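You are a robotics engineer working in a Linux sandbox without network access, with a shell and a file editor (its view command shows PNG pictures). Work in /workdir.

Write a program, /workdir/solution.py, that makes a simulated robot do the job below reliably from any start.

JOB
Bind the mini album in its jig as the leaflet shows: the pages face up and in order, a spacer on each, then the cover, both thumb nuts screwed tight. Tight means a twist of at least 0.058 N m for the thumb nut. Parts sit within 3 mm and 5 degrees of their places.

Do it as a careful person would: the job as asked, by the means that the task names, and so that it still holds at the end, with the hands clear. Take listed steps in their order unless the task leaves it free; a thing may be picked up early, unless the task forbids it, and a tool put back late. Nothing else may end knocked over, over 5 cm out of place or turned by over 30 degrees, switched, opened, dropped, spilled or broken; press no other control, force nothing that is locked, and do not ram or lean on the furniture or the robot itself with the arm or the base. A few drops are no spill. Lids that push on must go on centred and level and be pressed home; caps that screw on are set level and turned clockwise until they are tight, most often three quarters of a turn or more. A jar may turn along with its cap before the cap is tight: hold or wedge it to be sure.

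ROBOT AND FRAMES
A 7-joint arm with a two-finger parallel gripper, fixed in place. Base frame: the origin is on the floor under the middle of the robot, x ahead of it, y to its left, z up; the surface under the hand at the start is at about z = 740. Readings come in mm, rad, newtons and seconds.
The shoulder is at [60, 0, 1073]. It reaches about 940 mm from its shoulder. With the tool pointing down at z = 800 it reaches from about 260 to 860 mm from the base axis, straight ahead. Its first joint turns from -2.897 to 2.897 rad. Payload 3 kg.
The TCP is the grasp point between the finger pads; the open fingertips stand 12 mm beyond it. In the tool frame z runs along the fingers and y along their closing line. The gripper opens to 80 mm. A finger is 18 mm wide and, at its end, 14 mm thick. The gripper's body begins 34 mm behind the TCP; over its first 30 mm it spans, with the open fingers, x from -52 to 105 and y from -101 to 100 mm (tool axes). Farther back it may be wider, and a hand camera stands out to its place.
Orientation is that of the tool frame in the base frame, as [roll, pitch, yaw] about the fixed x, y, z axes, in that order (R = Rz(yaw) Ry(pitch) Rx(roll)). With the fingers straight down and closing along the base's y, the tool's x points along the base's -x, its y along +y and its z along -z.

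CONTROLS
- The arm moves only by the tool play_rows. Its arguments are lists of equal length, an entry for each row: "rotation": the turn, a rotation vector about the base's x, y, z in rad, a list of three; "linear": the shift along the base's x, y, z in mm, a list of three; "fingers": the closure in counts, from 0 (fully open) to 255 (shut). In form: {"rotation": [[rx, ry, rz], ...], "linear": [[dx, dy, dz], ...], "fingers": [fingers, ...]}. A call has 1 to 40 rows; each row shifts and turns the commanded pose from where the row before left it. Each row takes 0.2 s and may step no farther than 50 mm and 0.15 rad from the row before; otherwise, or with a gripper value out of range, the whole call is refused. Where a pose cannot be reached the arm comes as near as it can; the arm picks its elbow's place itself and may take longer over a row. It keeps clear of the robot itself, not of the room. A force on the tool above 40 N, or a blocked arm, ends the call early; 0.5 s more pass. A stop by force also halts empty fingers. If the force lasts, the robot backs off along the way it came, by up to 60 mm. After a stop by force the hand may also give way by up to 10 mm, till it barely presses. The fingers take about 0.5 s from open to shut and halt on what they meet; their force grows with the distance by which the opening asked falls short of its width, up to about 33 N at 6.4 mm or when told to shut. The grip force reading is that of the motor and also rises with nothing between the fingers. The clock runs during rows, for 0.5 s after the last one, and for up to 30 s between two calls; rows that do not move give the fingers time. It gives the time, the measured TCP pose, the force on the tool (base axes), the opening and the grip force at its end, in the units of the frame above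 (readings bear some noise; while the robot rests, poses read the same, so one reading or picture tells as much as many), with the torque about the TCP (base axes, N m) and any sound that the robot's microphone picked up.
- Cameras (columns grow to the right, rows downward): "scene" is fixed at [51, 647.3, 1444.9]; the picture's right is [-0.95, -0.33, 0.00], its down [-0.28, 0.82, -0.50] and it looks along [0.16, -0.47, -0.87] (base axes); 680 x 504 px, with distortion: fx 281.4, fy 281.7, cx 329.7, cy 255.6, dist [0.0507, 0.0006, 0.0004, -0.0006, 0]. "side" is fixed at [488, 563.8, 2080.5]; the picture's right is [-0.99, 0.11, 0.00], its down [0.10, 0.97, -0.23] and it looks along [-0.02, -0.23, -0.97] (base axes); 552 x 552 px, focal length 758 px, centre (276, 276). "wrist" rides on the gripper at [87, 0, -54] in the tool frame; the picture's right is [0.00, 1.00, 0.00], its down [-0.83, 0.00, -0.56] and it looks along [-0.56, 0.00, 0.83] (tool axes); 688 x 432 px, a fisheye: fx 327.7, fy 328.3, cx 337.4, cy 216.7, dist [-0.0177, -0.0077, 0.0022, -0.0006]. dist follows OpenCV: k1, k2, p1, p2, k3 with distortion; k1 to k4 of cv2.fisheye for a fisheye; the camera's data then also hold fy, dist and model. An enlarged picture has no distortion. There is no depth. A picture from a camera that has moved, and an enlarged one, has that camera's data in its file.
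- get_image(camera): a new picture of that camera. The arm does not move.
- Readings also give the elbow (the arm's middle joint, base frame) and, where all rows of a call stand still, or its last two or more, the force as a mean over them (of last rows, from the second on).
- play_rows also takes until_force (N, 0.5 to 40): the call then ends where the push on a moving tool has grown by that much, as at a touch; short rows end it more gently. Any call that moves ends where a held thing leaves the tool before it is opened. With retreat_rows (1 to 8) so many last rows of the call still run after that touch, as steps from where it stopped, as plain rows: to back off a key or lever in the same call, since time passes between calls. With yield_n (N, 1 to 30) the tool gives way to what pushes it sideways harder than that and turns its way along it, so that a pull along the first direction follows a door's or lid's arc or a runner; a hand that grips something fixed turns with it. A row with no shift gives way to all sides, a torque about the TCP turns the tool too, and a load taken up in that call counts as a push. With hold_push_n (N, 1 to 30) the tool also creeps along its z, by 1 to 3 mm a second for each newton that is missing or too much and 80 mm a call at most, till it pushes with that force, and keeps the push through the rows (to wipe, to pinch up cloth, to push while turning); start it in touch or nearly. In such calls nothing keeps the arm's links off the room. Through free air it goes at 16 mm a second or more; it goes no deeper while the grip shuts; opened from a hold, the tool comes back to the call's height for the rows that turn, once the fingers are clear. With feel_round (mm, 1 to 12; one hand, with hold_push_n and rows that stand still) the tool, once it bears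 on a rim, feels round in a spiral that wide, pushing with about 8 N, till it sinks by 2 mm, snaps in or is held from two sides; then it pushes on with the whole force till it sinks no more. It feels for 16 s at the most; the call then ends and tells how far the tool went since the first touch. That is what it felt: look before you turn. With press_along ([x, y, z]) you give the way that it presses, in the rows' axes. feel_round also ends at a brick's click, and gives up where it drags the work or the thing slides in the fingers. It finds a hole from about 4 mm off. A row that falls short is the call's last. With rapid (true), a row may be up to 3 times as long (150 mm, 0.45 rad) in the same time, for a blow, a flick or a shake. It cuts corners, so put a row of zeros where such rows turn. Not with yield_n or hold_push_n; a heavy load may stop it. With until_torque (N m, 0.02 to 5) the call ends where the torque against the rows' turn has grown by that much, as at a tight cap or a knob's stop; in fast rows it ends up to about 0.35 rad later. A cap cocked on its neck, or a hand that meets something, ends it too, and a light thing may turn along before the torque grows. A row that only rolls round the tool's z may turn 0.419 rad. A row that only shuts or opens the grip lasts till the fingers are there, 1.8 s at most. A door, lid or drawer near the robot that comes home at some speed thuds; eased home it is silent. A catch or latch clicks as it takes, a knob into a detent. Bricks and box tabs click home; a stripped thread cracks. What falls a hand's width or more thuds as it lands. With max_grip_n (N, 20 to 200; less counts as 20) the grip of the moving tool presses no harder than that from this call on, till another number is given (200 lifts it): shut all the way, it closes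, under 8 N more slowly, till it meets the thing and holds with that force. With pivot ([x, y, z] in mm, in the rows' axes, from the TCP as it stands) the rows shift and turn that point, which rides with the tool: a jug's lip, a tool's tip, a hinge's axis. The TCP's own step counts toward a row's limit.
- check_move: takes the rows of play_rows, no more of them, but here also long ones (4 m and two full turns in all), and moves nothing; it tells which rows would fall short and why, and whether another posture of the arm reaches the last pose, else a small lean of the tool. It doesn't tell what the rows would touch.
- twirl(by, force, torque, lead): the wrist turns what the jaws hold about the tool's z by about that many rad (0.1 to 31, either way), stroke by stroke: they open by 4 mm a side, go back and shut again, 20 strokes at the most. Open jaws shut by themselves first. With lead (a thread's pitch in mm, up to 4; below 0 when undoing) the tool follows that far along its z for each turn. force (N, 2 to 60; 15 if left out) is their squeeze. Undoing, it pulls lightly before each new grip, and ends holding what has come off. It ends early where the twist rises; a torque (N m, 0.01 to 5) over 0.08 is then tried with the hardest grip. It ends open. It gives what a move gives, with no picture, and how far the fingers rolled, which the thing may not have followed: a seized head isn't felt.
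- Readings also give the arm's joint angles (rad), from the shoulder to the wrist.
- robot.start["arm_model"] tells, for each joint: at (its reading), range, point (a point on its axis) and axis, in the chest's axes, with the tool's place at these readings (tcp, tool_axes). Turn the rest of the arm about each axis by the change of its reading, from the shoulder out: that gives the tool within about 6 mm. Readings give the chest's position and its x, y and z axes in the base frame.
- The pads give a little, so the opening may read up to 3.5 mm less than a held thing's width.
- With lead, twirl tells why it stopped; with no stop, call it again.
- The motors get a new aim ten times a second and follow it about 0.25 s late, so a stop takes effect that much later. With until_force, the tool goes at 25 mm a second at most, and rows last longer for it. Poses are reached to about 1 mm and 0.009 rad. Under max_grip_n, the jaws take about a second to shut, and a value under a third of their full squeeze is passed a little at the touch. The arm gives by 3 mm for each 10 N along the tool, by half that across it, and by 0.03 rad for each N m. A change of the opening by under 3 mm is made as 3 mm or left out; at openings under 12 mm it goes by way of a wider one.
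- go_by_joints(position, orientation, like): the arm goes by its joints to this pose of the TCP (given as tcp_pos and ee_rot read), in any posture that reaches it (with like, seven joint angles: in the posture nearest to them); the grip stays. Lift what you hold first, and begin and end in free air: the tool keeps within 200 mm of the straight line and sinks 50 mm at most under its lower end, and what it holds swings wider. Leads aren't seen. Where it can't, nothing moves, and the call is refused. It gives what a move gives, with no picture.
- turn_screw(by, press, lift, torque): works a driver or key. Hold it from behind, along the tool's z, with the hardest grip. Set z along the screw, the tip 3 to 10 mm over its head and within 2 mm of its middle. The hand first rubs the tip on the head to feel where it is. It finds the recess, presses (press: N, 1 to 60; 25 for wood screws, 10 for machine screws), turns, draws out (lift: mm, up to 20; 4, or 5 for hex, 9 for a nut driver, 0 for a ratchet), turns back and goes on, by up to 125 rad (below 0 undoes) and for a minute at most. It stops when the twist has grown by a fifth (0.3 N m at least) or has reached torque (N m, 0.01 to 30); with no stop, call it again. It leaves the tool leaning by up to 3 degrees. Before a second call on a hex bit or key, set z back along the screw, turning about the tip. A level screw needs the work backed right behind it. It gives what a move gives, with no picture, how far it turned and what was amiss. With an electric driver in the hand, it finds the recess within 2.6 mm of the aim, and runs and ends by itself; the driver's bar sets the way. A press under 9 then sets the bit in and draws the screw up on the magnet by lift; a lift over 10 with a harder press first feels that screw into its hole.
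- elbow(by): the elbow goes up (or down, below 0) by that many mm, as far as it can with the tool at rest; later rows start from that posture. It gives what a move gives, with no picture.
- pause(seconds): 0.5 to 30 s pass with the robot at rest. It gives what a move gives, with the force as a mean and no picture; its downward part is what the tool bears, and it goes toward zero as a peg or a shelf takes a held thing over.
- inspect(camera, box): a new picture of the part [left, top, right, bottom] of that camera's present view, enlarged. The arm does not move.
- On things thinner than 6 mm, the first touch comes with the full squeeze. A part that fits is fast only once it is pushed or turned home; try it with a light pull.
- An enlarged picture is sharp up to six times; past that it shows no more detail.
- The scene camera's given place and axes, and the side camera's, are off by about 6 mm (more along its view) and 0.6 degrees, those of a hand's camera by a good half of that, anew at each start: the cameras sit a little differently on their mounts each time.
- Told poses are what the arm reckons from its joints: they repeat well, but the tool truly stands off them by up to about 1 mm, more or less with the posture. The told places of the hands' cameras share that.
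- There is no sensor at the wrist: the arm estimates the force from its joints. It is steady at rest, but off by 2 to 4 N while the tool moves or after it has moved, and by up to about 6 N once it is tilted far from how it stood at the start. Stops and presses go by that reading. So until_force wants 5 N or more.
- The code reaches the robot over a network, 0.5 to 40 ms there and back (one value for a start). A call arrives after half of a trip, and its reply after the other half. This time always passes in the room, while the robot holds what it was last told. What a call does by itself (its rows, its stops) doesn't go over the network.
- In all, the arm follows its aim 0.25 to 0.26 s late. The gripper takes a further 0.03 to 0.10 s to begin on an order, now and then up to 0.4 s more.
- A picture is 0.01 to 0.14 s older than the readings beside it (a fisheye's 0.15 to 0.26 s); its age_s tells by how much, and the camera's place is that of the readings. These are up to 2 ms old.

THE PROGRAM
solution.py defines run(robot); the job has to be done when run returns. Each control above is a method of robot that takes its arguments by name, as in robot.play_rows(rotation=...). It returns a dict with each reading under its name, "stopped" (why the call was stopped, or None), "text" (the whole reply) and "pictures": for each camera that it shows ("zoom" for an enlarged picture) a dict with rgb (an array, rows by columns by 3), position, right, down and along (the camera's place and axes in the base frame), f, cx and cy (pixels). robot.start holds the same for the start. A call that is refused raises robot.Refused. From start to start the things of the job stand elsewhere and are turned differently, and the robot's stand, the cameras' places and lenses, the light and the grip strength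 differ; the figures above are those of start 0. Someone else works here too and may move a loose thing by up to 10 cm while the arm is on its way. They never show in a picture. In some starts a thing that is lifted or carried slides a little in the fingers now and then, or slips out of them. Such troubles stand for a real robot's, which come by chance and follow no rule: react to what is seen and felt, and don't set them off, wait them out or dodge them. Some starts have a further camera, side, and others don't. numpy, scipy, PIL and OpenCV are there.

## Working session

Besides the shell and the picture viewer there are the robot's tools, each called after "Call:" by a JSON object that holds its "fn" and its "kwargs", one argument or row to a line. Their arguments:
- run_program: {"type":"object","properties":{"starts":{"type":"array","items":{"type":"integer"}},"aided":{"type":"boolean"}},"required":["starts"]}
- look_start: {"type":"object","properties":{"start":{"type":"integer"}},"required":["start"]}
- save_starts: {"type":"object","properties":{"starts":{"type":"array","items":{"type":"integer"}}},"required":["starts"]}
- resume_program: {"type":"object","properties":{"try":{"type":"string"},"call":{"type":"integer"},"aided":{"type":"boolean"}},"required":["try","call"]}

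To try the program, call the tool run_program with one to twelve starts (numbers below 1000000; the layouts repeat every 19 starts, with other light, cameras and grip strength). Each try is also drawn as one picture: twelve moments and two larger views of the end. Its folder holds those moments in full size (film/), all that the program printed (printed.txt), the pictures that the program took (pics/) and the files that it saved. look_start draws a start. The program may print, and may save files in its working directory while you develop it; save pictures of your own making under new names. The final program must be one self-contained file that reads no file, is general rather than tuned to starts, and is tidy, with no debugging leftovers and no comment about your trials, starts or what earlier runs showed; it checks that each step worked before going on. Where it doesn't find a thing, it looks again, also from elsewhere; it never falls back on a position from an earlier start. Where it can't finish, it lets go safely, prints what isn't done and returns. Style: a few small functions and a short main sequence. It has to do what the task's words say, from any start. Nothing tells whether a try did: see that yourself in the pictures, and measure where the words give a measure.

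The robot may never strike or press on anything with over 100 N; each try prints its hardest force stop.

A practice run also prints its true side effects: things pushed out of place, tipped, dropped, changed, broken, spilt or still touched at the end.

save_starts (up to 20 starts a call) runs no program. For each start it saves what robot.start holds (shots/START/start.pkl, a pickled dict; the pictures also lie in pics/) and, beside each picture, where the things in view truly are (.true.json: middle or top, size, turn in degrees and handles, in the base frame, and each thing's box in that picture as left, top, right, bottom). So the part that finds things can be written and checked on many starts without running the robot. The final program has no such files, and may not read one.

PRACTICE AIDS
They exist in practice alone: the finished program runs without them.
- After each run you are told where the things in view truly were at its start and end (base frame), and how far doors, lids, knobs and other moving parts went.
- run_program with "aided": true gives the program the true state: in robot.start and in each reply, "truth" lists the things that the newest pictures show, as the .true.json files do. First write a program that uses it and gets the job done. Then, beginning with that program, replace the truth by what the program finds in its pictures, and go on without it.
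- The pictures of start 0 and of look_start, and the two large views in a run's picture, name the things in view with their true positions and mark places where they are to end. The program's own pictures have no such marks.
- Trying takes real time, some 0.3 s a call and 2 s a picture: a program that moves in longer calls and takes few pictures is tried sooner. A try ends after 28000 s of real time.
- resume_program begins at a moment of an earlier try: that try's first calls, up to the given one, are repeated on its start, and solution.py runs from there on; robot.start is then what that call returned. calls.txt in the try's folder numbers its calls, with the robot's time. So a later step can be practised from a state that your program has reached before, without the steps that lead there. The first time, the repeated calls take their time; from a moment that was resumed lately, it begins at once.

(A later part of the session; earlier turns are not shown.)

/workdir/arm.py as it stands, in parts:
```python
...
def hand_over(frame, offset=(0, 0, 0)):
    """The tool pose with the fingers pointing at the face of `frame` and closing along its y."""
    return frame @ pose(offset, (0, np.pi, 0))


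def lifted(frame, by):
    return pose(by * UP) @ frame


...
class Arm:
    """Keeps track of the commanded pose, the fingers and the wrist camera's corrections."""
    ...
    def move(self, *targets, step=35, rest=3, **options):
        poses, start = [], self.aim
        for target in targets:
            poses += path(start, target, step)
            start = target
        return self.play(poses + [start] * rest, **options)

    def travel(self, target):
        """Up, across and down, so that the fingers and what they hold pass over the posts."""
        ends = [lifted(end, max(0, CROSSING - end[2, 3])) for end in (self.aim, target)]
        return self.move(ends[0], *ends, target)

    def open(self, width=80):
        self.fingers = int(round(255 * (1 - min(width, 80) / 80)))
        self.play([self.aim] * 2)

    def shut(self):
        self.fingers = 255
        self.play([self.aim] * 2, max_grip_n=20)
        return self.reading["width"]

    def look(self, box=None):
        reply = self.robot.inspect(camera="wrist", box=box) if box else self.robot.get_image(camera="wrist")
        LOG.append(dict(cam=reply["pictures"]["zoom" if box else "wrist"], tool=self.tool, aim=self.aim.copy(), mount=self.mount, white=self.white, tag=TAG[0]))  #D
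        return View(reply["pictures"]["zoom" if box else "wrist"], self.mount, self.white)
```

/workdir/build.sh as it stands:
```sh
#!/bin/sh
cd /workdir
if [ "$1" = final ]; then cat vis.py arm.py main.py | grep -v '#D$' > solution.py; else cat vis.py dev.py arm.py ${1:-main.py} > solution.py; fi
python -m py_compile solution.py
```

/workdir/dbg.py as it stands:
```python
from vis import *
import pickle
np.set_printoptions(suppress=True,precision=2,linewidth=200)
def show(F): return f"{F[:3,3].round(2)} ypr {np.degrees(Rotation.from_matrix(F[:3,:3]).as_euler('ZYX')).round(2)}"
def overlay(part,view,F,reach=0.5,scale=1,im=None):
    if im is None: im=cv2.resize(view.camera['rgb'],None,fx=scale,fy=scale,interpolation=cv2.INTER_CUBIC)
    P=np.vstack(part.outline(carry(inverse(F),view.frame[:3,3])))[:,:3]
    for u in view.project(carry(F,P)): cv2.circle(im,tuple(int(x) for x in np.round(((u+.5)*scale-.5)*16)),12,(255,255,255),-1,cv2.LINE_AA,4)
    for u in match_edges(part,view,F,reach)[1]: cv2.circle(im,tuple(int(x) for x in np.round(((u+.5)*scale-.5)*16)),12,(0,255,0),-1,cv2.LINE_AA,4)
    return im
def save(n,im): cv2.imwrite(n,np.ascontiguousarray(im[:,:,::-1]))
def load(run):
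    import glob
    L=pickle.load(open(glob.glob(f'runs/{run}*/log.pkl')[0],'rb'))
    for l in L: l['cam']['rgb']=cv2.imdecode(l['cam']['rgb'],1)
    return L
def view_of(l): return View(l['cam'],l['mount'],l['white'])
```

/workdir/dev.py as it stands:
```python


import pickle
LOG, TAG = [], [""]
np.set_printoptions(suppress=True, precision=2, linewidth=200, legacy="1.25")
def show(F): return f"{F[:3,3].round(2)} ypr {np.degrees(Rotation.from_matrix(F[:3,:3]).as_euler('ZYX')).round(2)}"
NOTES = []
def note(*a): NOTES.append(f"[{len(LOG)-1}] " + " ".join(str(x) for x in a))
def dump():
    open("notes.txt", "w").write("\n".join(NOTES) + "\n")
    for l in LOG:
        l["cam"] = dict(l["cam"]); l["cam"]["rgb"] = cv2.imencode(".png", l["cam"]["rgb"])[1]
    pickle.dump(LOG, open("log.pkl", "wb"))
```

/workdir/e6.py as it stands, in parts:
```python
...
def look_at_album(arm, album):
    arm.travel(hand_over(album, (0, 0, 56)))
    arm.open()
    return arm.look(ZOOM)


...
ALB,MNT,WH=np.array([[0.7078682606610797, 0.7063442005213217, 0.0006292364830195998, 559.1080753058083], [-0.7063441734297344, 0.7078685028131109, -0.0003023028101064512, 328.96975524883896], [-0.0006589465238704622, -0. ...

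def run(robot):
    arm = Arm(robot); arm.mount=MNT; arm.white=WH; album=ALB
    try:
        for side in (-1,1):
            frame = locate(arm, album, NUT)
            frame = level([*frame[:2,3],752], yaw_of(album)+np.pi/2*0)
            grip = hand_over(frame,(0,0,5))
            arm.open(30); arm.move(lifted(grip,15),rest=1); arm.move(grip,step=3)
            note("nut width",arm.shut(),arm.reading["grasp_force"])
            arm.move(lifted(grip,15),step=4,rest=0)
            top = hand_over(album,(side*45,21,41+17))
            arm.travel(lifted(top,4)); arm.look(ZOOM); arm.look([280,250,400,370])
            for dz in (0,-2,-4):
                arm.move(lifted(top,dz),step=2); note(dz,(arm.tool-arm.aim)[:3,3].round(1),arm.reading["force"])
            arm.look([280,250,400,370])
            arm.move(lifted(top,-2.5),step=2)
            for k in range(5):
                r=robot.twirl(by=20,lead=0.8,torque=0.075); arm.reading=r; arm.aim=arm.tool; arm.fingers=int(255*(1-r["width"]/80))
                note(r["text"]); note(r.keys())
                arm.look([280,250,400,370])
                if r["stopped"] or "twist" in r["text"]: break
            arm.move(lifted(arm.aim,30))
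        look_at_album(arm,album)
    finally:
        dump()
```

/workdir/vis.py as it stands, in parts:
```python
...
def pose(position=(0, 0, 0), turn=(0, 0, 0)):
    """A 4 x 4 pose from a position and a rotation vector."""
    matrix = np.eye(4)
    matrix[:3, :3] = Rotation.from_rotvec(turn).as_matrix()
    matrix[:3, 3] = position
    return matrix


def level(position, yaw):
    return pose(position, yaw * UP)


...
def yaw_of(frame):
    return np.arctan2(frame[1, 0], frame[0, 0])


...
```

```bash
cd /workdir && ls runs; cut -c1-900 runs/010*/notes.txt
```

```text
002_start0
003_start0
004_start0
005_start0
006_start0
006_start11
006_start3
006_start9
007_start0
008_start0
009_start0
009_start9
010_start0
[0] seen thumb nut [(0.81, 1.0, [-44.0, 99.0, -8.0]), (0.75, 1.0, [-245.0, 72.0, -8.0]), (0.64, 0.23, [18.0, 253.0, -8.0])]
[1] close thumb nut 0.94 [597.53 429.89 749.62] ypr [-44.92  -0.     0.  ] twist -2.24 1.429
[1] nut width 0.0 2.8
[3] 0 [-0.5  0.2  0.1] [-0.8, 0.7, 1.5]
[3] -2 [-0.5  0.2  0.1] [-2.3, 0.1, 2.1]
[3] -4 [-0.3  0.1 -0. ] [-1.3, 0.6, 2.1]
[4] clock: 547.5
tcp_pos: [541.6, 375.7, 814.1]
ee_rot: [3.138, 0.004, 2.354]
force: [-0.9, -0.7, 0.1]
mean force: [-0.87, -0.67, 0.06]
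moment: [0.19, 0.09, 0.03]
width: 0.0
grasp_force: 2.1
joint angles: [0.74, 0.572, -0.077, 1.981, 0.07, 0.586, 1.405]
elbow: [242.0, 157.0, 1293.9]
chest position: [-0.0, -0.0, 1073.1]
chest axes: [[1.0, 0.0, 0.0], [0.0, 1.0, 0.0], [0.0, 0.0, 1.0]]
stops so far: 2, the hardest at 40 N
fingers rolled: 0.0
strokes: 0
stopped: the jaws are shut, and hold nothing
[4] dict_keys(['stopped', 'text', 'clock', 'tcp_pos', 'ee_rot', 'force', 'mean force', 'moment', 'width', 'grasp_force', 'joint angles', 'elbow', 'chest position', 'chest axes', 'stops so far', 'fingers rolled', 'strokes', 'pictures'])
[6] seen thumb nut [(0.77, 1.0, [-246.0, 72.0, -8.0])]
[7] close thumb nut 0.98 [436.84 552.83 749.32] ypr [-44.97  -0.     0.  ] twist -2.54 1.742
[7] nut width 17.2 19.5
[9] 0 [0.5 0.3 0.3] [0.9, 1.9, 1.9]
[9] -2 [ 0.3 -0.1 -0.3] [1.2, -0.7, 0.3]
[9] -4 [ 0.4 -0.3  1.2] [0.5, -1.5, 2.8]
[10] clock: 638.1
tcp_pos: [605.6, 310.8, 811.6]
ee_rot: [-3.137, -0.011, 1.305]
force: [0.7, 0.3, 1.2]
mean force: [0.5, 0.54, 1.15]
moment: [0.12, 0.05, 0.05]
width: 28.1
grasp_force: 0.1
joint angles: [0.925, 0.67, -0.422, 1.894, 0.443, 0.667, 2.066]
elbow: [241.1, 184.1, 1274.0]
chest position: [-0.0, -0.0, 1073.1]
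chest axes: [[1.0, 0.0, 0.0], [0.0, 1.0, 0.0], [0.0, 0.0, 1.0]]
stops so far: 2, the hardest at 40 N
fingers rolled: 16.755
strokes: 6
[10] dict_keys(['stopped', 'text', 'clock', 'tcp_pos', 'ee_rot', 'force', 'mean force', 'moment', 'width', 'grasp_force', 'joint angles', 'elbow', 'chest position', 'chest axes', 'stops so far', 'fingers rolled', 'strokes', 'pictures'])
[11] clock: 700.1
tcp_pos: [605.9, 312.3, 810.2]
ee_rot: [3.141, -0.014, 1.297]
force: [0.4, 2.1, 1.0]
mean force: [0.28, 1.53, 1.25]
moment: [-0.07, 0.14, 0.07]
width: 27.9
grasp_force: 0.1
joint angles: [0.923, 0.674, -0.419, 1.892, 0.443, 0.658, 2.077]
elbow: [241.1, 184.1, 1272.9]
chest position: [-0.0, -0.0, 1073.1]
chest axes: [[1.0, 0.0, 0.0], [0.0, 1.0, 0.0], [0.0, 0.0, 1.0]]
stops so far: 2, the hardest at 40 N
fingers rolled: 15.708
strokes: 6
[11] dict_keys(['stopped', 'text', 'clock', 'tcp_pos', 'ee_rot', 'force', 'mean force', 'moment', 'width', 'grasp_force', 'joint angles', 'elbow', 'chest position', 'chest axes', 'stops so far', 'fingers rolled', 'strokes', 'pictures'])
[12] clock: 733.9
tcp_pos: [606.2, 310.9, 809.2]
ee_rot: [3.128, 0.005, -3.018]
force: [0.5, -0.8, 0.6]
mean force: [0.68, -0.63, 0.43]
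moment: [0.16, 0.26, 0.03]
width: 27.9
grasp_force: 0.1
joint angles: [0.508, 0.62, 0.009, 1.911, 0.012, 0.6, 0.38]
elbow: [279.1, 122.0, 1283.1]
chest position: [-0.0, -0.0, 1073.1]
chest axes: [[1.0, 0.0, 0.0], [0.0, 1.0, 0.0], [0.0, 0.0, 1.0]]
stops so far: 2, the hardest at 40 N
fingers rolled: 5.271
strokes: 4
stopped: the twist at the wrist rose to the torque asked for
[12] dict_keys(['stopped', 'text', 'clock', 'tcp_pos', 'ee_rot', 'force', 'mean force', 'moment', 'width', 'grasp_force', 'joint angles', 'elbow', 'chest position', 'chest axes', 'stops so far', 'fingers rolled', 'strokes', 'pictures'])
```

```bash
cd /workdir && cat > t14.py <<'E'
from dbg import *
import glob
L=load('010')
def g(i): return cv2.resize(L[i]['cam']['rgb'],(450,450))
save('v/a.png',np.vstack([np.hstack([g(i) for i in (1,7,8,9)]),np.hstack([g(i) for i in (10,11,12,13)]),np.hstack([g(i) for i in (14,3,2,4)])]))
print(len(L))
E
python t14.py; cat runs/010_start0/calls.txt | sed -n 344,362p; ls runs/010_start0/film
```

```text
15
344 517.7 s inspect
345 522.4 s play_rows
346 522.5 s get_image
347 527.4 s play_rows
348 527.4 s inspect
349 530.2 s play_rows
350 531.4 s play_rows
351 533.7 s play_rows
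352 535.4 s play_rows
353 536.7 s play_rows
354 539.2 s play_rows
355 539.2 s inspect
356 539.3 s inspect
357 541.0 s play_rows
358 542.5 s play_rows
359 544.1 s play_rows
360 544.1 s inspect
361 545.4 s play_rows
362 547.5 s twirl
00_0s.png
01_26s.png
02_55s.png
03_91s.png
04_121s.png
05_154s.png
06_194s.png
07_243s.png
08_314s.png
09_445s.png
10_558s.png
11_740s.png
```

View /workdir/v/a.png

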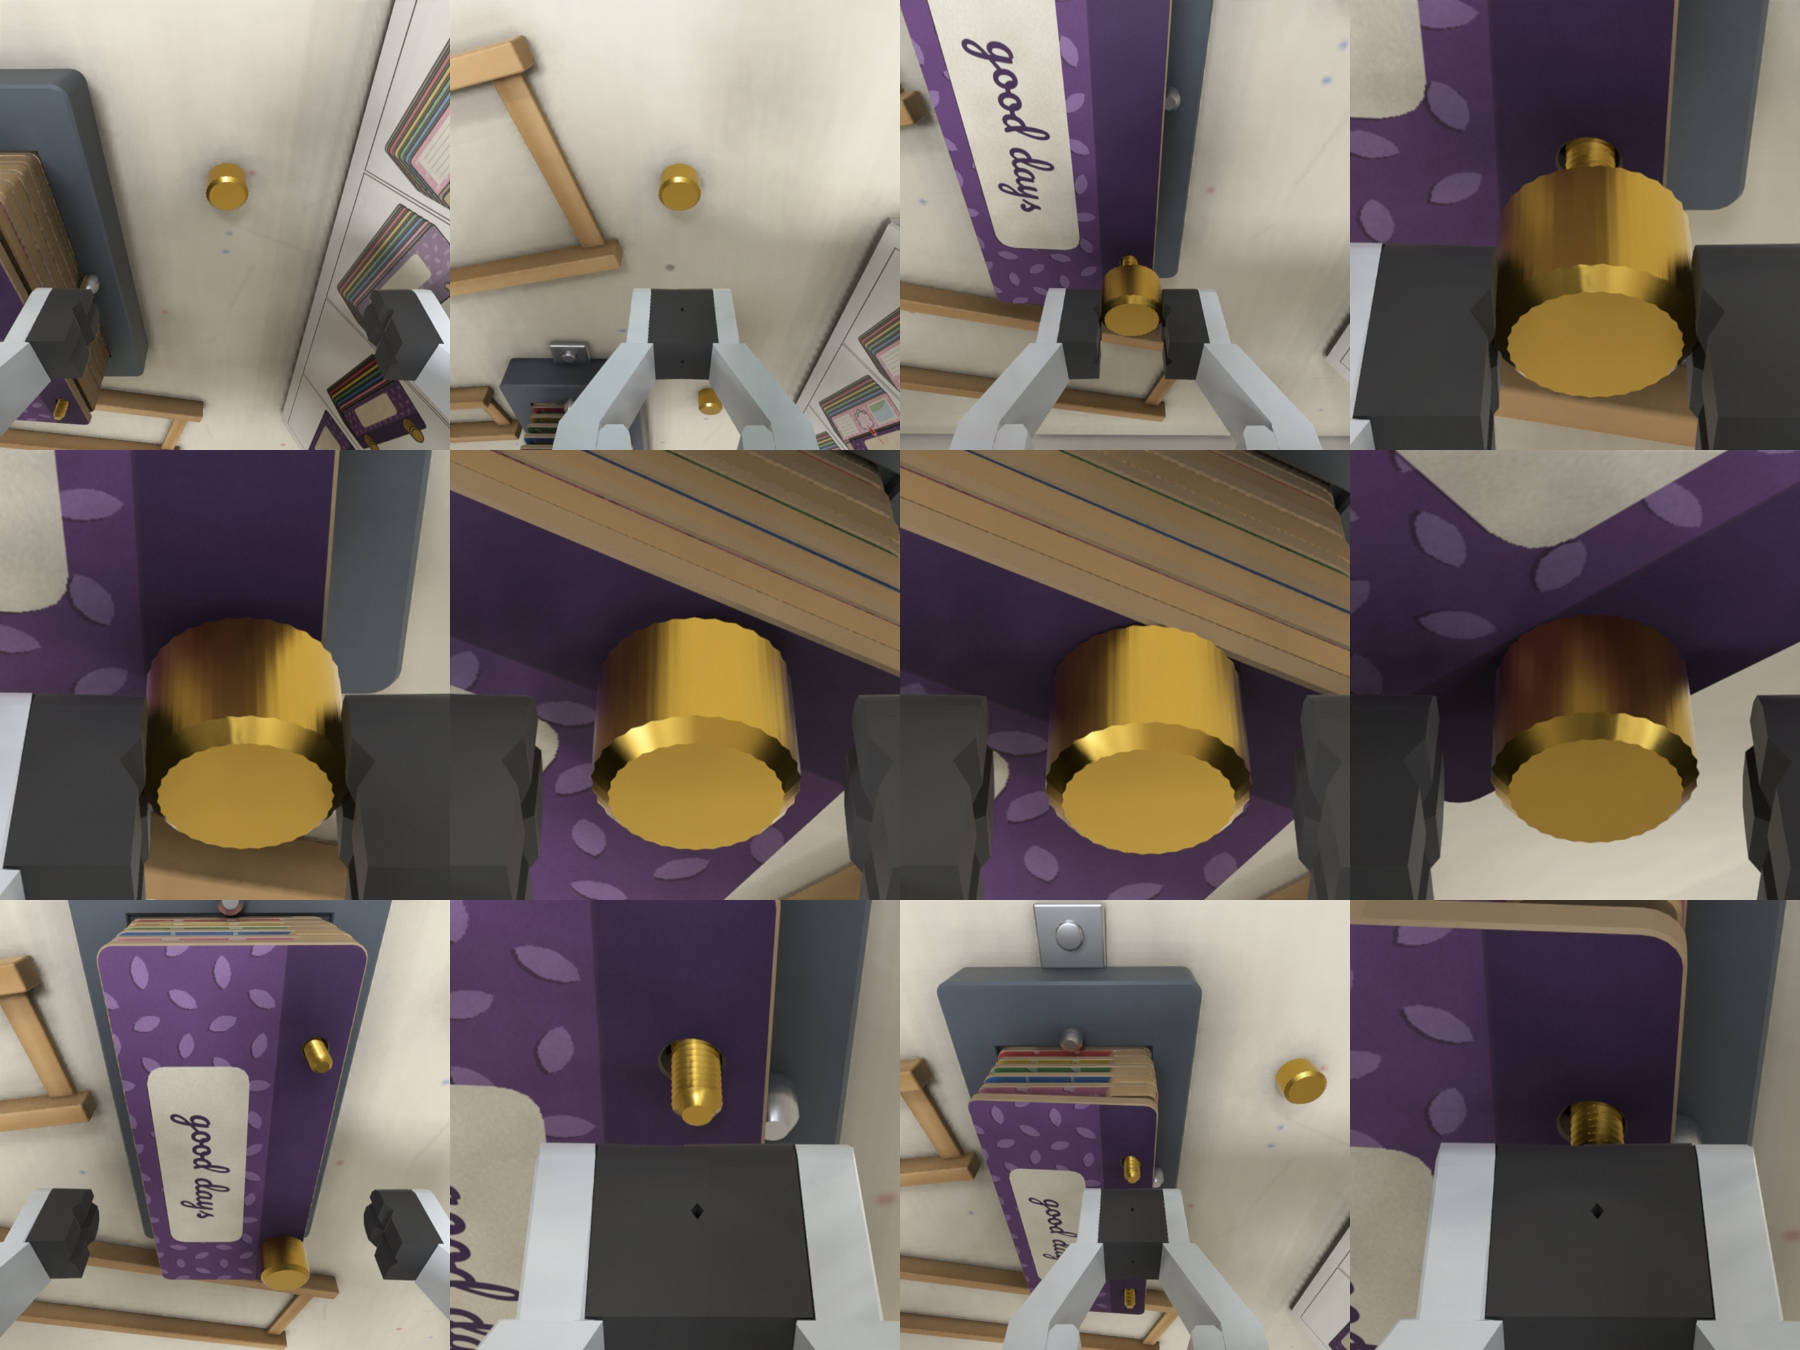

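```bash
cd /workdir && tail -1 runs/010_start0/calls.txt; python - <<'E'
s=open('/workdir/e6.py').read()
s=s[:s.index('def run(robot)')]+'''
def run(robot):
    arm = Arm(robot); arm.mount=MNT; arm.white=WH; album=ALB
    try:
        frame = level([597.5,429.9,752], yaw_of(album))
        arm.travel(hand_over(frame,(0,0,70))); arm.open(30)
        arm.move(hand_over(frame,(0,0,5)),step=5,until_force=7)
        note("nut approach",arm.reading["tcp_pos"],arm.reading["force"],arm.reading["moment"])
        top = hand_over(album,(45,21,33+17))
        arm.travel(lifted(top,20)); arm.move(top,step=4)
        for t in (0.058,0.075,0.1,0.13,0.17,0.22,0.3,0.4,0.6,1.0):
            r=robot.twirl(by=3,lead=0.8,torque=t); arm.reading=r; arm.aim=arm.tool; arm.fingers=int(255*(1-r["width"]/80))
            note(t,r["clock"],r["fingers rolled"],r["strokes"],r["stopped"],r["tcp_pos"],r["moment"],{k:r[k] for k in r if "sound" in k or "hear" in k})
            arm.look([240,220,440,400])
        arm.move(lifted(arm.aim,30))
        look_at_album(arm,album)
    finally:
        dump()
'''
open('/workdir/e7.py','w').write(s)
E
./build.sh e7.py
```

```text
391 739.8 s inspect
```

Call:
{"fn": "resume_program", "kwargs": {
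  "try": "010_start0",
  "call": 391
}}

```text
start 0: the program ran to its end; ended at 963 s after 29 calls; force stops 0; side effects: none; picture: runs/011_start0/film.png
truly, at the start (base frame, mm): heart page middle [331.0, 414.0, 755.0], turned -29.0 degrees; spacer strip middle [408.0, 176.0, 754.0], turned -37.0 degrees; star page middle [570.0, 105.0, 755.0], turned -64.0 degrees; spacer strip middle [428.0, 204.0, 754.0], turned -37.0 degrees; leaf page middle [285.0, 337.0, 755.0], turned -32.0 degrees; spacer strip middle [449.0, 231.0, 754.0], turned -37.0 degrees; butterfly page middle [726.0, 193.0, 755.0], turned -58.0 degrees; spacer strip middle [469.0, 258.0, 754.0], turned -37.0 degrees; flower page middle [377.0, 491.0, 755.0], turned -33.0 degrees; spacer strip middle [489.0, 285.0, 754.0], turned -37.0 degrees; album cover middle [648.0, 149.0, 753.0], turned -60.0 degrees; thumb nut middle [436.0, 554.0, 746.0], turned 18.0 degrees; thumb nut middle [597.0, 430.0, 746.0], turned 108.0 degrees; spacer rest middle [449.0, 231.0, 746.0], turned -37.0 degrees; album back middle [559.0, 329.0, 778.0], turned -45.0 degrees; page rest middle [648.0, 149.0, 746.0], turned -61.0 degrees
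truly, at the end (base frame, mm): heart page middle [559.0, 329.0, 762.0], turned -45.0 degrees; spacer strip middle [574.0, 344.0, 763.0], turned -45.0 degrees; star page middle [559.0, 330.0, 768.0], turned -45.0 degrees; spacer strip middle [574.0, 344.0, 775.0], turned -45.0 degrees; leaf page middle [559.0, 330.0, 774.0], turned -45.0 degrees; spacer strip middle [574.0, 344.0, 781.0], turned -45.0 degrees; butterfly page middle [559.0, 330.0, 780.0], turned -45.0 degrees; spacer strip middle [574.0, 344.0, 786.0], turned -45.0 degrees; flower page middle [559.0, 329.0, 785.0], turned -45.0 degrees; spacer strip middle [574.0, 344.0, 769.0], turned -45.0 degrees; album cover middle [559.0, 329.0, 790.0], turned -45.0 degrees; thumb nut middle [606.0, 312.0, 797.0], turned -62.0 degrees; thumb nut middle [597.0, 430.0, 746.0], turned 108.0 degrees; album back middle [559.0, 329.0, 778.0], turned -45.0 degrees; spacer rest middle [449.0, 231.0, 746.0], turned -37.0 degrees; page rest middle [648.0, 149.0, 746.0], turned -61.0 degrees
```

```bash
cd /workdir && cut -c1-400 runs/011*/notes.txt
```

```text
[-1] STOP stopped in row 13: the force on the tool changed by as much as was asked; the commanded pose now lies on the row's line, as far along as the tool got [597.5, 430.3, 764.9] [0.0, 0.4, 2.5] 29.4
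[-1] nut approach [597.5, 430.3, 764.9] [0.0, 0.4, 2.5] [-0.15, 0.17, 0.01]
[-1] 0.058 764.4 0.035 2 the twist at the wrist rose to the torque asked for [605.4, 311.9, 808.4] [-0.04, 0.04, -0.01] {}
[0] 0.075 775.0 0.035 2 the twist at the wrist rose to the torque asked for [605.4, 312.2, 808.4] [-0.05, 0.12, 0.05] {}
[1] 0.1 792.1 0.209 2 the twist at the wrist rose to the torque asked for [605.8, 312.8, 808.7] [0.0, 0.38, 0.14] {}
[2] 0.13 819.3 3.002 3 None [605.4, 311.5, 808.7] [-0.15, 0.27, 0.13] {}
[3] 0.17 849.7 2.793 4 the twist at the wrist rose to the torque asked for [605.6, 311.4, 808.8] [0.07, 0.07, 0.05] {}
[4] 0.22 871.2 3.002 3 None [606.0, 310.9, 809.2] [0.13, 0.11, 0.1] {}
[5] 0.3 893.6 3.002 3 None [606.1, 310.9, 809.2] [0.05, 0.09, 0.08] {}
[6] 0.4 915.9 3.002 3 None [606.0, 311.0, 809.9] [-0.02, 0.09, 0.09] {}
[7] 0.6 936.8 3.002 3 None [606.3, 311.3, 809.9] [-0.02, 0.04, 0.01] {}
[8] 1.0 958.0 3.002 3 None [605.6, 311.5, 810.0] [-0.01, -0.14, 0.08] {}
```

```bash
cd /workdir && python - <<'E'
s=open('/workdir/e6.py').read()
s=s[:s.index('def run(robot)')]+'''
def run(robot):
    arm = Arm(robot); arm.mount=MNT; arm.white=WH; album=ALB
    try:
        top = hand_over(album,(45,21,33+17))@pose(turn=(0,0,-2.5))
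        arm.travel(lifted(top,20)); arm.open(30); arm.move(top,step=4)
        note(arm.reading["moment"],arm.reading["joint angles"])
        arm.shut(); note(arm.reading["moment"])
        for grip in (20,200):
            out=[]
            for k in range(22):
                arm.move(arm.aim@pose(turn=(0,0,0.05)),rest=2,max_grip_n=grip)
                out.append(arm.reading["moment"][2])
                if "crack" in arm.reading["text"]: note("CRACK",k)
            note(grip,arm.reading["grasp_force"],out)
        for t in (0.13,0.17,0.22,0.3,0.4,0.6):
            r=robot.twirl(by=3,lead=0.8,torque=t); arm.reading=r; arm.aim=arm.tool; arm.fingers=int(255*(1-r["width"]/80))
            note(t,r["clock"],r["fingers rolled"],r["strokes"],r["stopped"],r["tcp_pos"],r["moment"],r["text"].split("stops so far")[-1].replace("\\n"," | "), "crack" in r["text"])
        arm.move(lifted(arm.aim,30))
        look_at_album(arm,album)
    finally:
        dump()
'''
open('/workdir/e7.py','w').write(s)
E
./build.sh e7.py
```

```text
(no output)
```

Call:
{"fn": "resume_program", "kwargs": {
  "try": "010_start0",
  "call": 391
}}

```text
start 0: the program ran to its end; ended at 914 s after 58 calls; force stops 0; side effects: none; picture: runs/012_start0/film.png
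truly, at the start (base frame, mm): heart page middle [331.0, 414.0, 755.0], turned -29.0 degrees; spacer strip middle [408.0, 176.0, 754.0], turned -37.0 degrees; star page middle [570.0, 105.0, 755.0], turned -64.0 degrees; spacer strip middle [428.0, 204.0, 754.0], turned -37.0 degrees; leaf page middle [285.0, 337.0, 755.0], turned -32.0 degrees; spacer strip middle [449.0, 231.0, 754.0], turned -37.0 degrees; butterfly page middle [726.0, 193.0, 755.0], turned -58.0 degrees; spacer strip middle [469.0, 258.0, 754.0], turned -37.0 degrees; flower page middle [377.0, 491.0, 755.0], turned -33.0 degrees; spacer strip middle [489.0, 285.0, 754.0], turned -37.0 degrees; album cover middle [648.0, 149.0, 753.0], turned -60.0 degrees; thumb nut middle [436.0, 554.0, 746.0], turned 18.0 degrees; thumb nut middle [597.0, 430.0, 746.0], turned 108.0 degrees; spacer rest middle [449.0, 231.0, 746.0], turned -37.0 degrees; album back middle [559.0, 329.0, 778.0], turned -45.0 degrees; page rest middle [648.0, 149.0, 746.0], turned -61.0 degrees
truly, at the end (base frame, mm): heart page middle [559.0, 329.0, 762.0], turned -45.0 degrees; spacer strip middle [574.0, 343.0, 763.0], turned -45.0 degrees; star page middle [560.0, 329.0, 768.0], turned -45.0 degrees; spacer strip middle [574.0, 344.0, 775.0], turned -45.0 degrees; leaf page middle [560.0, 329.0, 774.0], turned -45.0 degrees; spacer strip middle [574.0, 344.0, 781.0], turned -45.0 degrees; butterfly page middle [560.0, 329.0, 780.0], turned -45.0 degrees; spacer strip middle [574.0, 344.0, 786.0], turned -45.0 degrees; flower page middle [560.0, 329.0, 785.0], turned -45.0 degrees; spacer strip middle [574.0, 344.0, 769.0], turned -45.0 degrees; album cover middle [560.0, 329.0, 790.0], turned -45.0 degrees; thumb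 nut middle [606.0, 312.0, 797.0], turned -76.0 degrees; thumb nut middle [597.0, 430.0, 746.0], turned 108.0 degrees; album back middle [559.0, 329.0, 778.0], turned -45.0 degrees; spacer rest middle [449.0, 231.0, 746.0], turned -37.0 degrees; page rest middle [648.0, 149.0, 746.0], turned -61.0 degrees
```

```bash
cd /workdir && cut -c1-400 runs/012*/notes.txt
```

```text
[-1] [0.01, 0.0, 0.09] [0.237, 0.649, 0.29, 1.897, -0.295, 0.637, -1.004]
[-1] [-0.01, 0.0, 0.12]
[-1] 20 20.4 [-0.02, -0.01, 0.08, 0.0, 0.07, 0.09, 0.18, 0.17, 0.18, 0.12, 0.25, 0.0, 0.04, 0.12, 0.0, 0.14, 0.0, 0.09, 0.12, 0.25, 0.18, 0.03]
[-1] 200 33.2 [-0.05, 0.0, 0.05, 0.16, 0.14, 0.06, 0.19, 0.16, 0.15, 0.1, 0.22, 0.26, 0.19, 0.27, 0.22, 0.17, 0.23, 0.17, 0.1, 0.08, 0.2, 0.15]
[-1] 0.13 811.1 0.035 2 the twist at the wrist rose to the torque asked for [605.6, 311.2, 808.4] [-0.14, 0.0, 0.0] : 2, the hardest at 40 N | fingers rolled: 0.035 | strokes: 2 | stopped: the twist at the wrist rose to the torque asked for False
[-1] 0.17 825.8 1.03 2 the twist at the wrist rose to the torque asked for [605.6, 311.1, 808.3] [0.02, 0.37, 0.1] : 2, the hardest at 40 N | fingers rolled: 1.03 | strokes: 2 | stopped: the twist at the wrist rose to the torque asked for False
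[-1] 0.22 843.1 3.002 2 None [606.0, 310.6, 808.3] [0.16, 0.36, -0.01] : 2, the hardest at 40 N | fingers rolled: 3.002 | strokes: 2 False
[-1] 0.3 866.6 3.002 3 None [605.6, 311.8, 808.3] [0.1, -0.02, 0.07] : 2, the hardest at 40 N | fingers rolled: 3.002 | strokes: 3 False
[-1] 0.4 888.6 3.002 3 None [606.0, 310.7, 807.7] [0.22, 0.14, 0.03] : 2, the hardest at 40 N | fingers rolled: 3.002 | strokes: 3 False
[-1] 0.6 909.0 3.002 3 None [606.4, 310.8, 807.6] [0.07, -0.09, 0.09] : 2, the hardest at 40 N | fingers rolled: 3.002 | strokes: 3 False
```

```bash
cd /workdir && ls && cat build.sh && cat vis.py
```

```text
__pycache__
arm.py
build.sh
colstat.py
dbg.py
dev.py
e4.py
e5.py
e6.py
e7.py
explore1.py
explore2.py
explore3.py
m0.pkl
main.py
pics
runs
shots
solution.py
start0
t1.py
t10.py
t11.py
t12.py
t13.py
t14.py
t2.py
t3.py
t4.py
t5.py
t6.py
t7.py
t8.py
t9.py
tl.py
v
vis.py
vis_old.py
#!/bin/sh
cd /workdir
if [ "$1" = final ]; then cat vis.py arm.py main.py | grep -v '#D$' > solution.py; else cat vis.py dev.py arm.py ${1:-main.py} > solution.py; fi
python -m py_compile solution.py
from collections import namedtuple
from functools import partial

import cv2
import numpy as np
from scipy.ndimage import gaussian_filter1d
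from scipy.optimize import least_squares
from scipy.spatial.transform import Rotation

UP = np.array([0.0, 0.0, 1.0])
TABLE, REST_TOP, BACK_TOP = 740, 752, 759
POST_X, POST_Y, POST_TOP, THREAD_FOOT, PIN_TOP = 45, 21, 41, 32, 7


def pose(position=(0, 0, 0), turn=(0, 0, 0)):
    """A 4 x 4 pose from a position and a rotation vector."""
    matrix = np.eye(4)
    matrix[:3, :3] = Rotation.from_rotvec(turn).as_matrix()
    matrix[:3, 3] = position
    return matrix


def level(position, yaw):
    return pose(position, yaw * UP)


def nudged(frame, change):
    return frame @ pose(change[:3], change[3:])


def carry(frame, points):
    return np.asarray(points, float) @ frame[:3, :3].T + frame[:3, 3]


def yaw_of(frame):
    return np.arctan2(frame[1, 0], frame[0, 0])


def tilt_of(frame):
    return np.arccos(min(1.0, abs(frame[2, 2])))


inverse = np.linalg.inv


def box_edge(left, right, low, high, step=2.0, corner=4.0):
    """Points along a rectangle's straight sides: rows of x, y and the outward normal."""
    xs, ys = np.arange(left + corner, right - corner, step), np.arange(low + corner, high - corner, step / 2)
    xs, ys = xs + (left + right - xs[0] - xs[-1]) / 2, ys + (low + high - ys[0] - ys[-1]) / 2
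    return [np.array([(x, low, 0, -1) for x in xs]), np.array([(x, high, 0, 1) for x in xs]),
            np.array([(left, y, -1, 0) for y in ys]), np.array([(right, y, 1, 0) for y in ys])]


def ring_edge(x, y, radius, count=24):
    angles = np.arange(count) * 2 * np.pi / count
    normals = np.c_[np.cos(angles), np.sin(angles)]
    return [np.c_[(x, y) + radius * normals, normals]]


def inward(edges):
    return [edge * (1, 1, -1, -1) for edge in edges]


def flat_outline(edges, wall, eye):
    """Rows of x, y, z and the outward normal. Where a wall faces the eye, its colour ends at its foot."""
    return [np.insert(edge, 2, -wall * (((eye[:2] - edge[:, :2]) * edge[:, 2:]).sum(1) > 0), 1) for edge in edges]


def posts_outline(eye):
    """The flanks and chamfered ends of the posts' threads, in the album back's frame."""
    steps, outline = np.linspace(-3, 3, 49), []
    for x in (-POST_X, POST_X):
        angles = np.arctan2(POST_Y - eye[1], x - eye[0]) + np.clip(steps, -1, 1) * np.pi / 2
        normals = np.c_[np.cos(angles), np.sin(angles)]
        points = np.c_[(x, POST_Y) + 2.5 * normals, POST_TOP - 1 - 3 * np.maximum(abs(steps) - 1, 0)]
        hidden = (((eye - points) * np.insert(normals, 2, 1, 1)).sum(1) < 0) & (abs(steps) < 1)
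        outline.append(np.c_[points + hidden[:, None] * np.insert(-normals, 2, 1, 1), normals])
    return outline


Part = namedtuple("Part", "name colour length width thickness outline cards")


def board(name, colour, thickness, cards=(), width=58, wall=0):
    """A flat part. Its frame lies in the middle of its top face, with y toward the holes."""
    edges = box_edge(-70, 70, -width / 2, width / 2)
    for card in cards:
        edges += inward(box_edge(*card))
    if cards:
        edges += inward(ring_edge(-POST_X, POST_Y, 3.4) + ring_edge(POST_X, POST_Y, 3.4))
    return Part(name, colour, 140, width, thickness, partial(flat_outline, edges, wall), cards)


CARDS = [(-63, -23, -23.2, 8), (23, 63.2, -23.2, 8)]
BRASS = (0.19, -0.70)
HEART = board("heart page", (0.71, 0.07), 2, CARDS)
STAR = board("star page", (0.14, -0.76), 2, CARDS)
LEAF = board("leaf page", (-0.36, -0.25), 2, CARDS)
BUTTERFLY = board("butterfly page", (-0.40, 0.39), 2, CARDS)
FLOWER = board("flower page", (0.30, 0.19), 2, CARDS)
COVER = board("album cover", (0.27, 0.45), 3, [(-40, 40.5, -22.4, 5)])
BACK = board("album back", (0.28, 0.46), 3)
SPACER = board("spacer strip", (0.12, -0.21), 4, width=16, wall=4)
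NUT = Part("thumb nut", BRASS, 18, 18, 10.5, partial(flat_outline, ring_edge(0, 0, 9, 48), 10.5), ())
POSTS = Part("posts", BRASS, 0, 0, 0, posts_outline, ())


class View:
    """A picture with its camera model. `mount` corrects the camera's told place."""

    def __init__(self, camera, mount=np.eye(4), white=None):
        self.camera, self.mount = camera, mount
        self.told = pose(camera["position"])
        self.told[:3, :3] = np.column_stack([camera["right"], camera["down"], camera["along"]])
        self.rgb = cv2.GaussianBlur(camera["rgb"].astype(np.float32), (0, 0), 0.7) + 8
        pixels = self.rgb[::4, ::4].reshape(-1, 3)
        pale = pixels[(pixels.min(1) > 0.65 * pixels.max(1)) & (pixels.max(1) < 258)]
        self.white = np.median(pale[pale.sum(1) >= np.percentile(pale.sum(1), 60)], 0) if white is None else white

    @property
    def frame(self):
        return self.told @ self.mount

    def project(self, points):
        camera = self.camera
        x, y, z = np.moveaxis(carry(inverse(self.frame), points), -1, 0)
        k = camera.get("dist", np.zeros(5))
        if camera.get("model") == "fisheye":
            radius = np.hypot(x, y) + 1e-9
            angle = np.minimum(np.arctan2(radius, z), 1.5)
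            scale = angle * np.polyval([*k[3::-1], 1], angle ** 2) / radius
            u, v = x * scale, y * scale
        else:
            u, v = np.clip(np.array([x, y]) / np.maximum(z, 1), -2, 2)
            r2 = u * u + v * v
            scale = np.polyval([k[4], k[1], k[0], 1], r2) + 2 * k[2] * v + 2 * k[3] * u
            u, v = u * scale + k[3] * r2, v * scale + k[2] * r2
        return np.stack([camera["cx"] + camera["f"] * u, camera["cy"] + camera.get("fy", camera["f"]) * v], -1) - 0.5

    def sample(self, pixels):
        """White-balanced colours at a 2-D array of pixel positions; white outside the picture."""
        colours = cv2.remap(self.rgb, pixels.astype(np.float32), None, cv2.INTER_LINEAR, borderValue=self.white.tolist())
        return (colours / self.white).astype(np.float32)

    def plan(self, centre, reach, step):
        """The level plane through `centre` as seen from above: its points and their colours."""
        ticks = np.arange(-reach, reach + step, step)
        x, y = np.meshgrid(ticks, ticks)
        points = centre + np.dstack([x, y, 0 * x])
        return points, self.sample(self.project(points))


def likeness(colours, colour):
    """How much each colour has this hue and saturation (log R/G, log B/G), from 0 to 1."""
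    logs = np.log(colours)
    ratio = (logs[..., 0] - logs[..., 1] + 1j * (logs[..., 2] - logs[..., 1])) / complex(*colour)
    strength = np.clip((abs(ratio) - 0.35) / 0.35, 0, 1) * np.clip((2.0 - abs(ratio)) / 0.5, 0, 1)
    return (strength * np.exp(-(np.angle(ratio) / 0.3) ** 4)).astype(np.float32)


def match_edges(part, view, frame, reach):
    """Looks across each edge of the part, `reach` mm to both sides, for where its colour ends."""
    edges = part.outline(carry(inverse(frame), view.frame[:3, 3]))
    points, normals = np.vstack(edges)[:, :3], np.insert(np.vstack(edges)[:, 3:], 2, 0, 1)
    pixels = view.project(carry(frame, points))
    along = view.project(carry(frame, points + 0.1 * np.cross(UP, normals))) - pixels
    outward = view.project(carry(frame, points + 0.1 * normals)) - pixels
    across = along[:, ::-1] * (1, -1) / (np.linalg.norm(along, axis=1, keepdims=True) + 1e-9)
    per_mm = 10 * (across * outward).sum(1)
    across *= np.sign(per_mm)[:, None]
    span = np.maximum(reach * abs(per_mm), 2.0)
    offsets = np.arange(-np.ceil(span.max()) - 3, np.ceil(span.max()) + 3.1, 0.5)
    colours = view.sample(pixels[:, None] + offsets[:, None] * across[:, None])
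    for strip in np.split(colours, np.cumsum([len(edge) for edge in edges[:-1]])):
        strip[:] = gaussian_filter1d(strip, 0.7, axis=0)
    like = likeness(colours, part.colour)
    ending = np.clip(np.roll(like, 4, 1) - np.roll(like, -4, 1), 0, 1) * (abs(offsets) <= span[:, None])
    score = ending * np.linalg.norm(np.gradient(colours, axis=1), axis=2)
    best = np.clip(score.argmax(1), 1, len(offsets) - 2)
    rows = np.arange(len(best))
    before, peak, after = (score[rows, best + k] for k in (-1, 0, 1))
    shift = offsets[best] + 0.25 * (after - before) / np.maximum(2 * peak - before - after, 1e-9)
    pixels += shift[:, None] * across
    inside = ((pixels > 4) & (pixels < np.array(view.rgb.shape[1::-1]) - 5)).all(1)
    found = inside & (ending[rows, best] > 0.35) & (before > 0) & (after > 0)
    return points[found], pixels[found], across[found]


def misfit(view, frame, matches, limit=1e3):
    """How many pixels each matched edge lies off the model; errors beyond `limit` count little more."""
    points, pixels, across = matches
    return limit * np.arctan(((view.project(carry(frame, points)) - pixels) * across).sum(1) / limit)


LYING = np.array([3, 3, 3, 0.002, 0.002, 0.1])
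LOOSE = np.array([3, 3, 3, 0.05, 0.05, 0.1])
SLIDING = np.array([1, 1, 0.001, 1e-5, 1e-5, 0.02])


def fit(part, view, guess, slack=LYING, reaches=(4, 2.5, 1.5, 0.8, 0.5)):
    """The part's pose that best explains the view, and the share of its edges that are seen there."""
    change = np.zeros(6)
    for reach in reaches:
        matches = match_edges(part, view, nudged(guess, change), reach)
        change = least_squares(lambda c: np.r_[misfit(view, nudged(guess, c), matches, 1.5 * reach), c / slack],
                               change, x_scale=[1, 1, 1, 0.01, 0.01, 0.01], max_nfev=15).x
    frame = nudged(guess, change)
    return frame, np.sum(abs(misfit(view, frame, matches)) < 1.2) / sum(map(len, part.outline(UP)))


def match_album(view, guess):
    """The edges of the album back and of its posts."""
    back = fit(BACK, view, guess, reaches=(10, 6, 4, 2, 1))[0]
    posts = fit(POSTS, view, back, reaches=(3, 2, 1))[0]
    return [np.vstack(pair) for pair in zip(match_edges(BACK, view, back, 0.5), match_edges(POSTS, view, posts, 0.5))]


def calibrate(views, album):
    """The wrist camera's mounting error and the album back's pose, from several views of the back."""
    matches = [match_album(view, album) for view in views]

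    def errors(x):
        for view in views:
            view.mount = pose(x[:3], x[3:6])
        misfits = [misfit(view, nudged(album, x[6:]), edges, 3) for view, edges in zip(views, matches)]
        return np.concatenate([*misfits, x[8:11] / (0.05, 0.0004, 0.0004)])

    best = least_squares(errors, np.zeros(12), x_scale=[1, 1, 1, 0.01, 0.01, 0.01] * 2).x
    return pose(best[:3], best[3:6]), nudged(album, best[6:])


def stencil(part, yaw, step):
    """A filter that gives 1 where the part's colour fills the part's shape and nothing around it."""
    ticks = np.arange(-1, 1.001, 1 / np.ceil((np.hypot(part.length, part.width) / 2 + 8) / step))
    ticks = ticks * (len(ticks) // 2) * step
    spot = (ticks[None] + 1j * ticks[:, None]) * np.exp(-1j * yaw)
    x, y = spot.real, spot.imag
    outside = abs(spot) - 9 if part is NUT else np.maximum(abs(x) - part.length / 2, abs(y) - part.width / 2)
    for left, right, low, high in part.cards:
        outside[(x > left) & (x < right) & (y > low) & (y < high)] = 3
    own, other = outside < 0, (outside > 1) & (outside < 7)
    return (own / own.sum() - other / other.sum()).astype(np.float32)


def search(part, view, centre, reach, step=2.0, count=1):
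    """The best places for the part, lying level at the height of `centre`: (score, pose), best first."""
    points, colours = view.plan(centre, reach, step)
    like = likeness(colours, part.colour)
    yaws = [0.0] if part is NUT else np.radians(np.arange(0, 360 if part.cards else 180, 4))
    scores = np.array([cv2.filter2D(like, -1, stencil(part, yaw, step), borderType=cv2.BORDER_CONSTANT) for yaw in yaws])
    best, found = scores.max(0), []
    for _ in range(count):
        row, column = np.unravel_index(best.argmax(), best.shape)
        place = level(points[row, column], yaws[scores[:, row, column].argmax()])
        found.append((best[row, column], place))
        x, y, _ = np.moveaxis(carry(inverse(place), points), -1, 0)
        best[(abs(x) < part.length * 0.7) & (abs(y) < part.width * 0.7)] = -1
    return found
```

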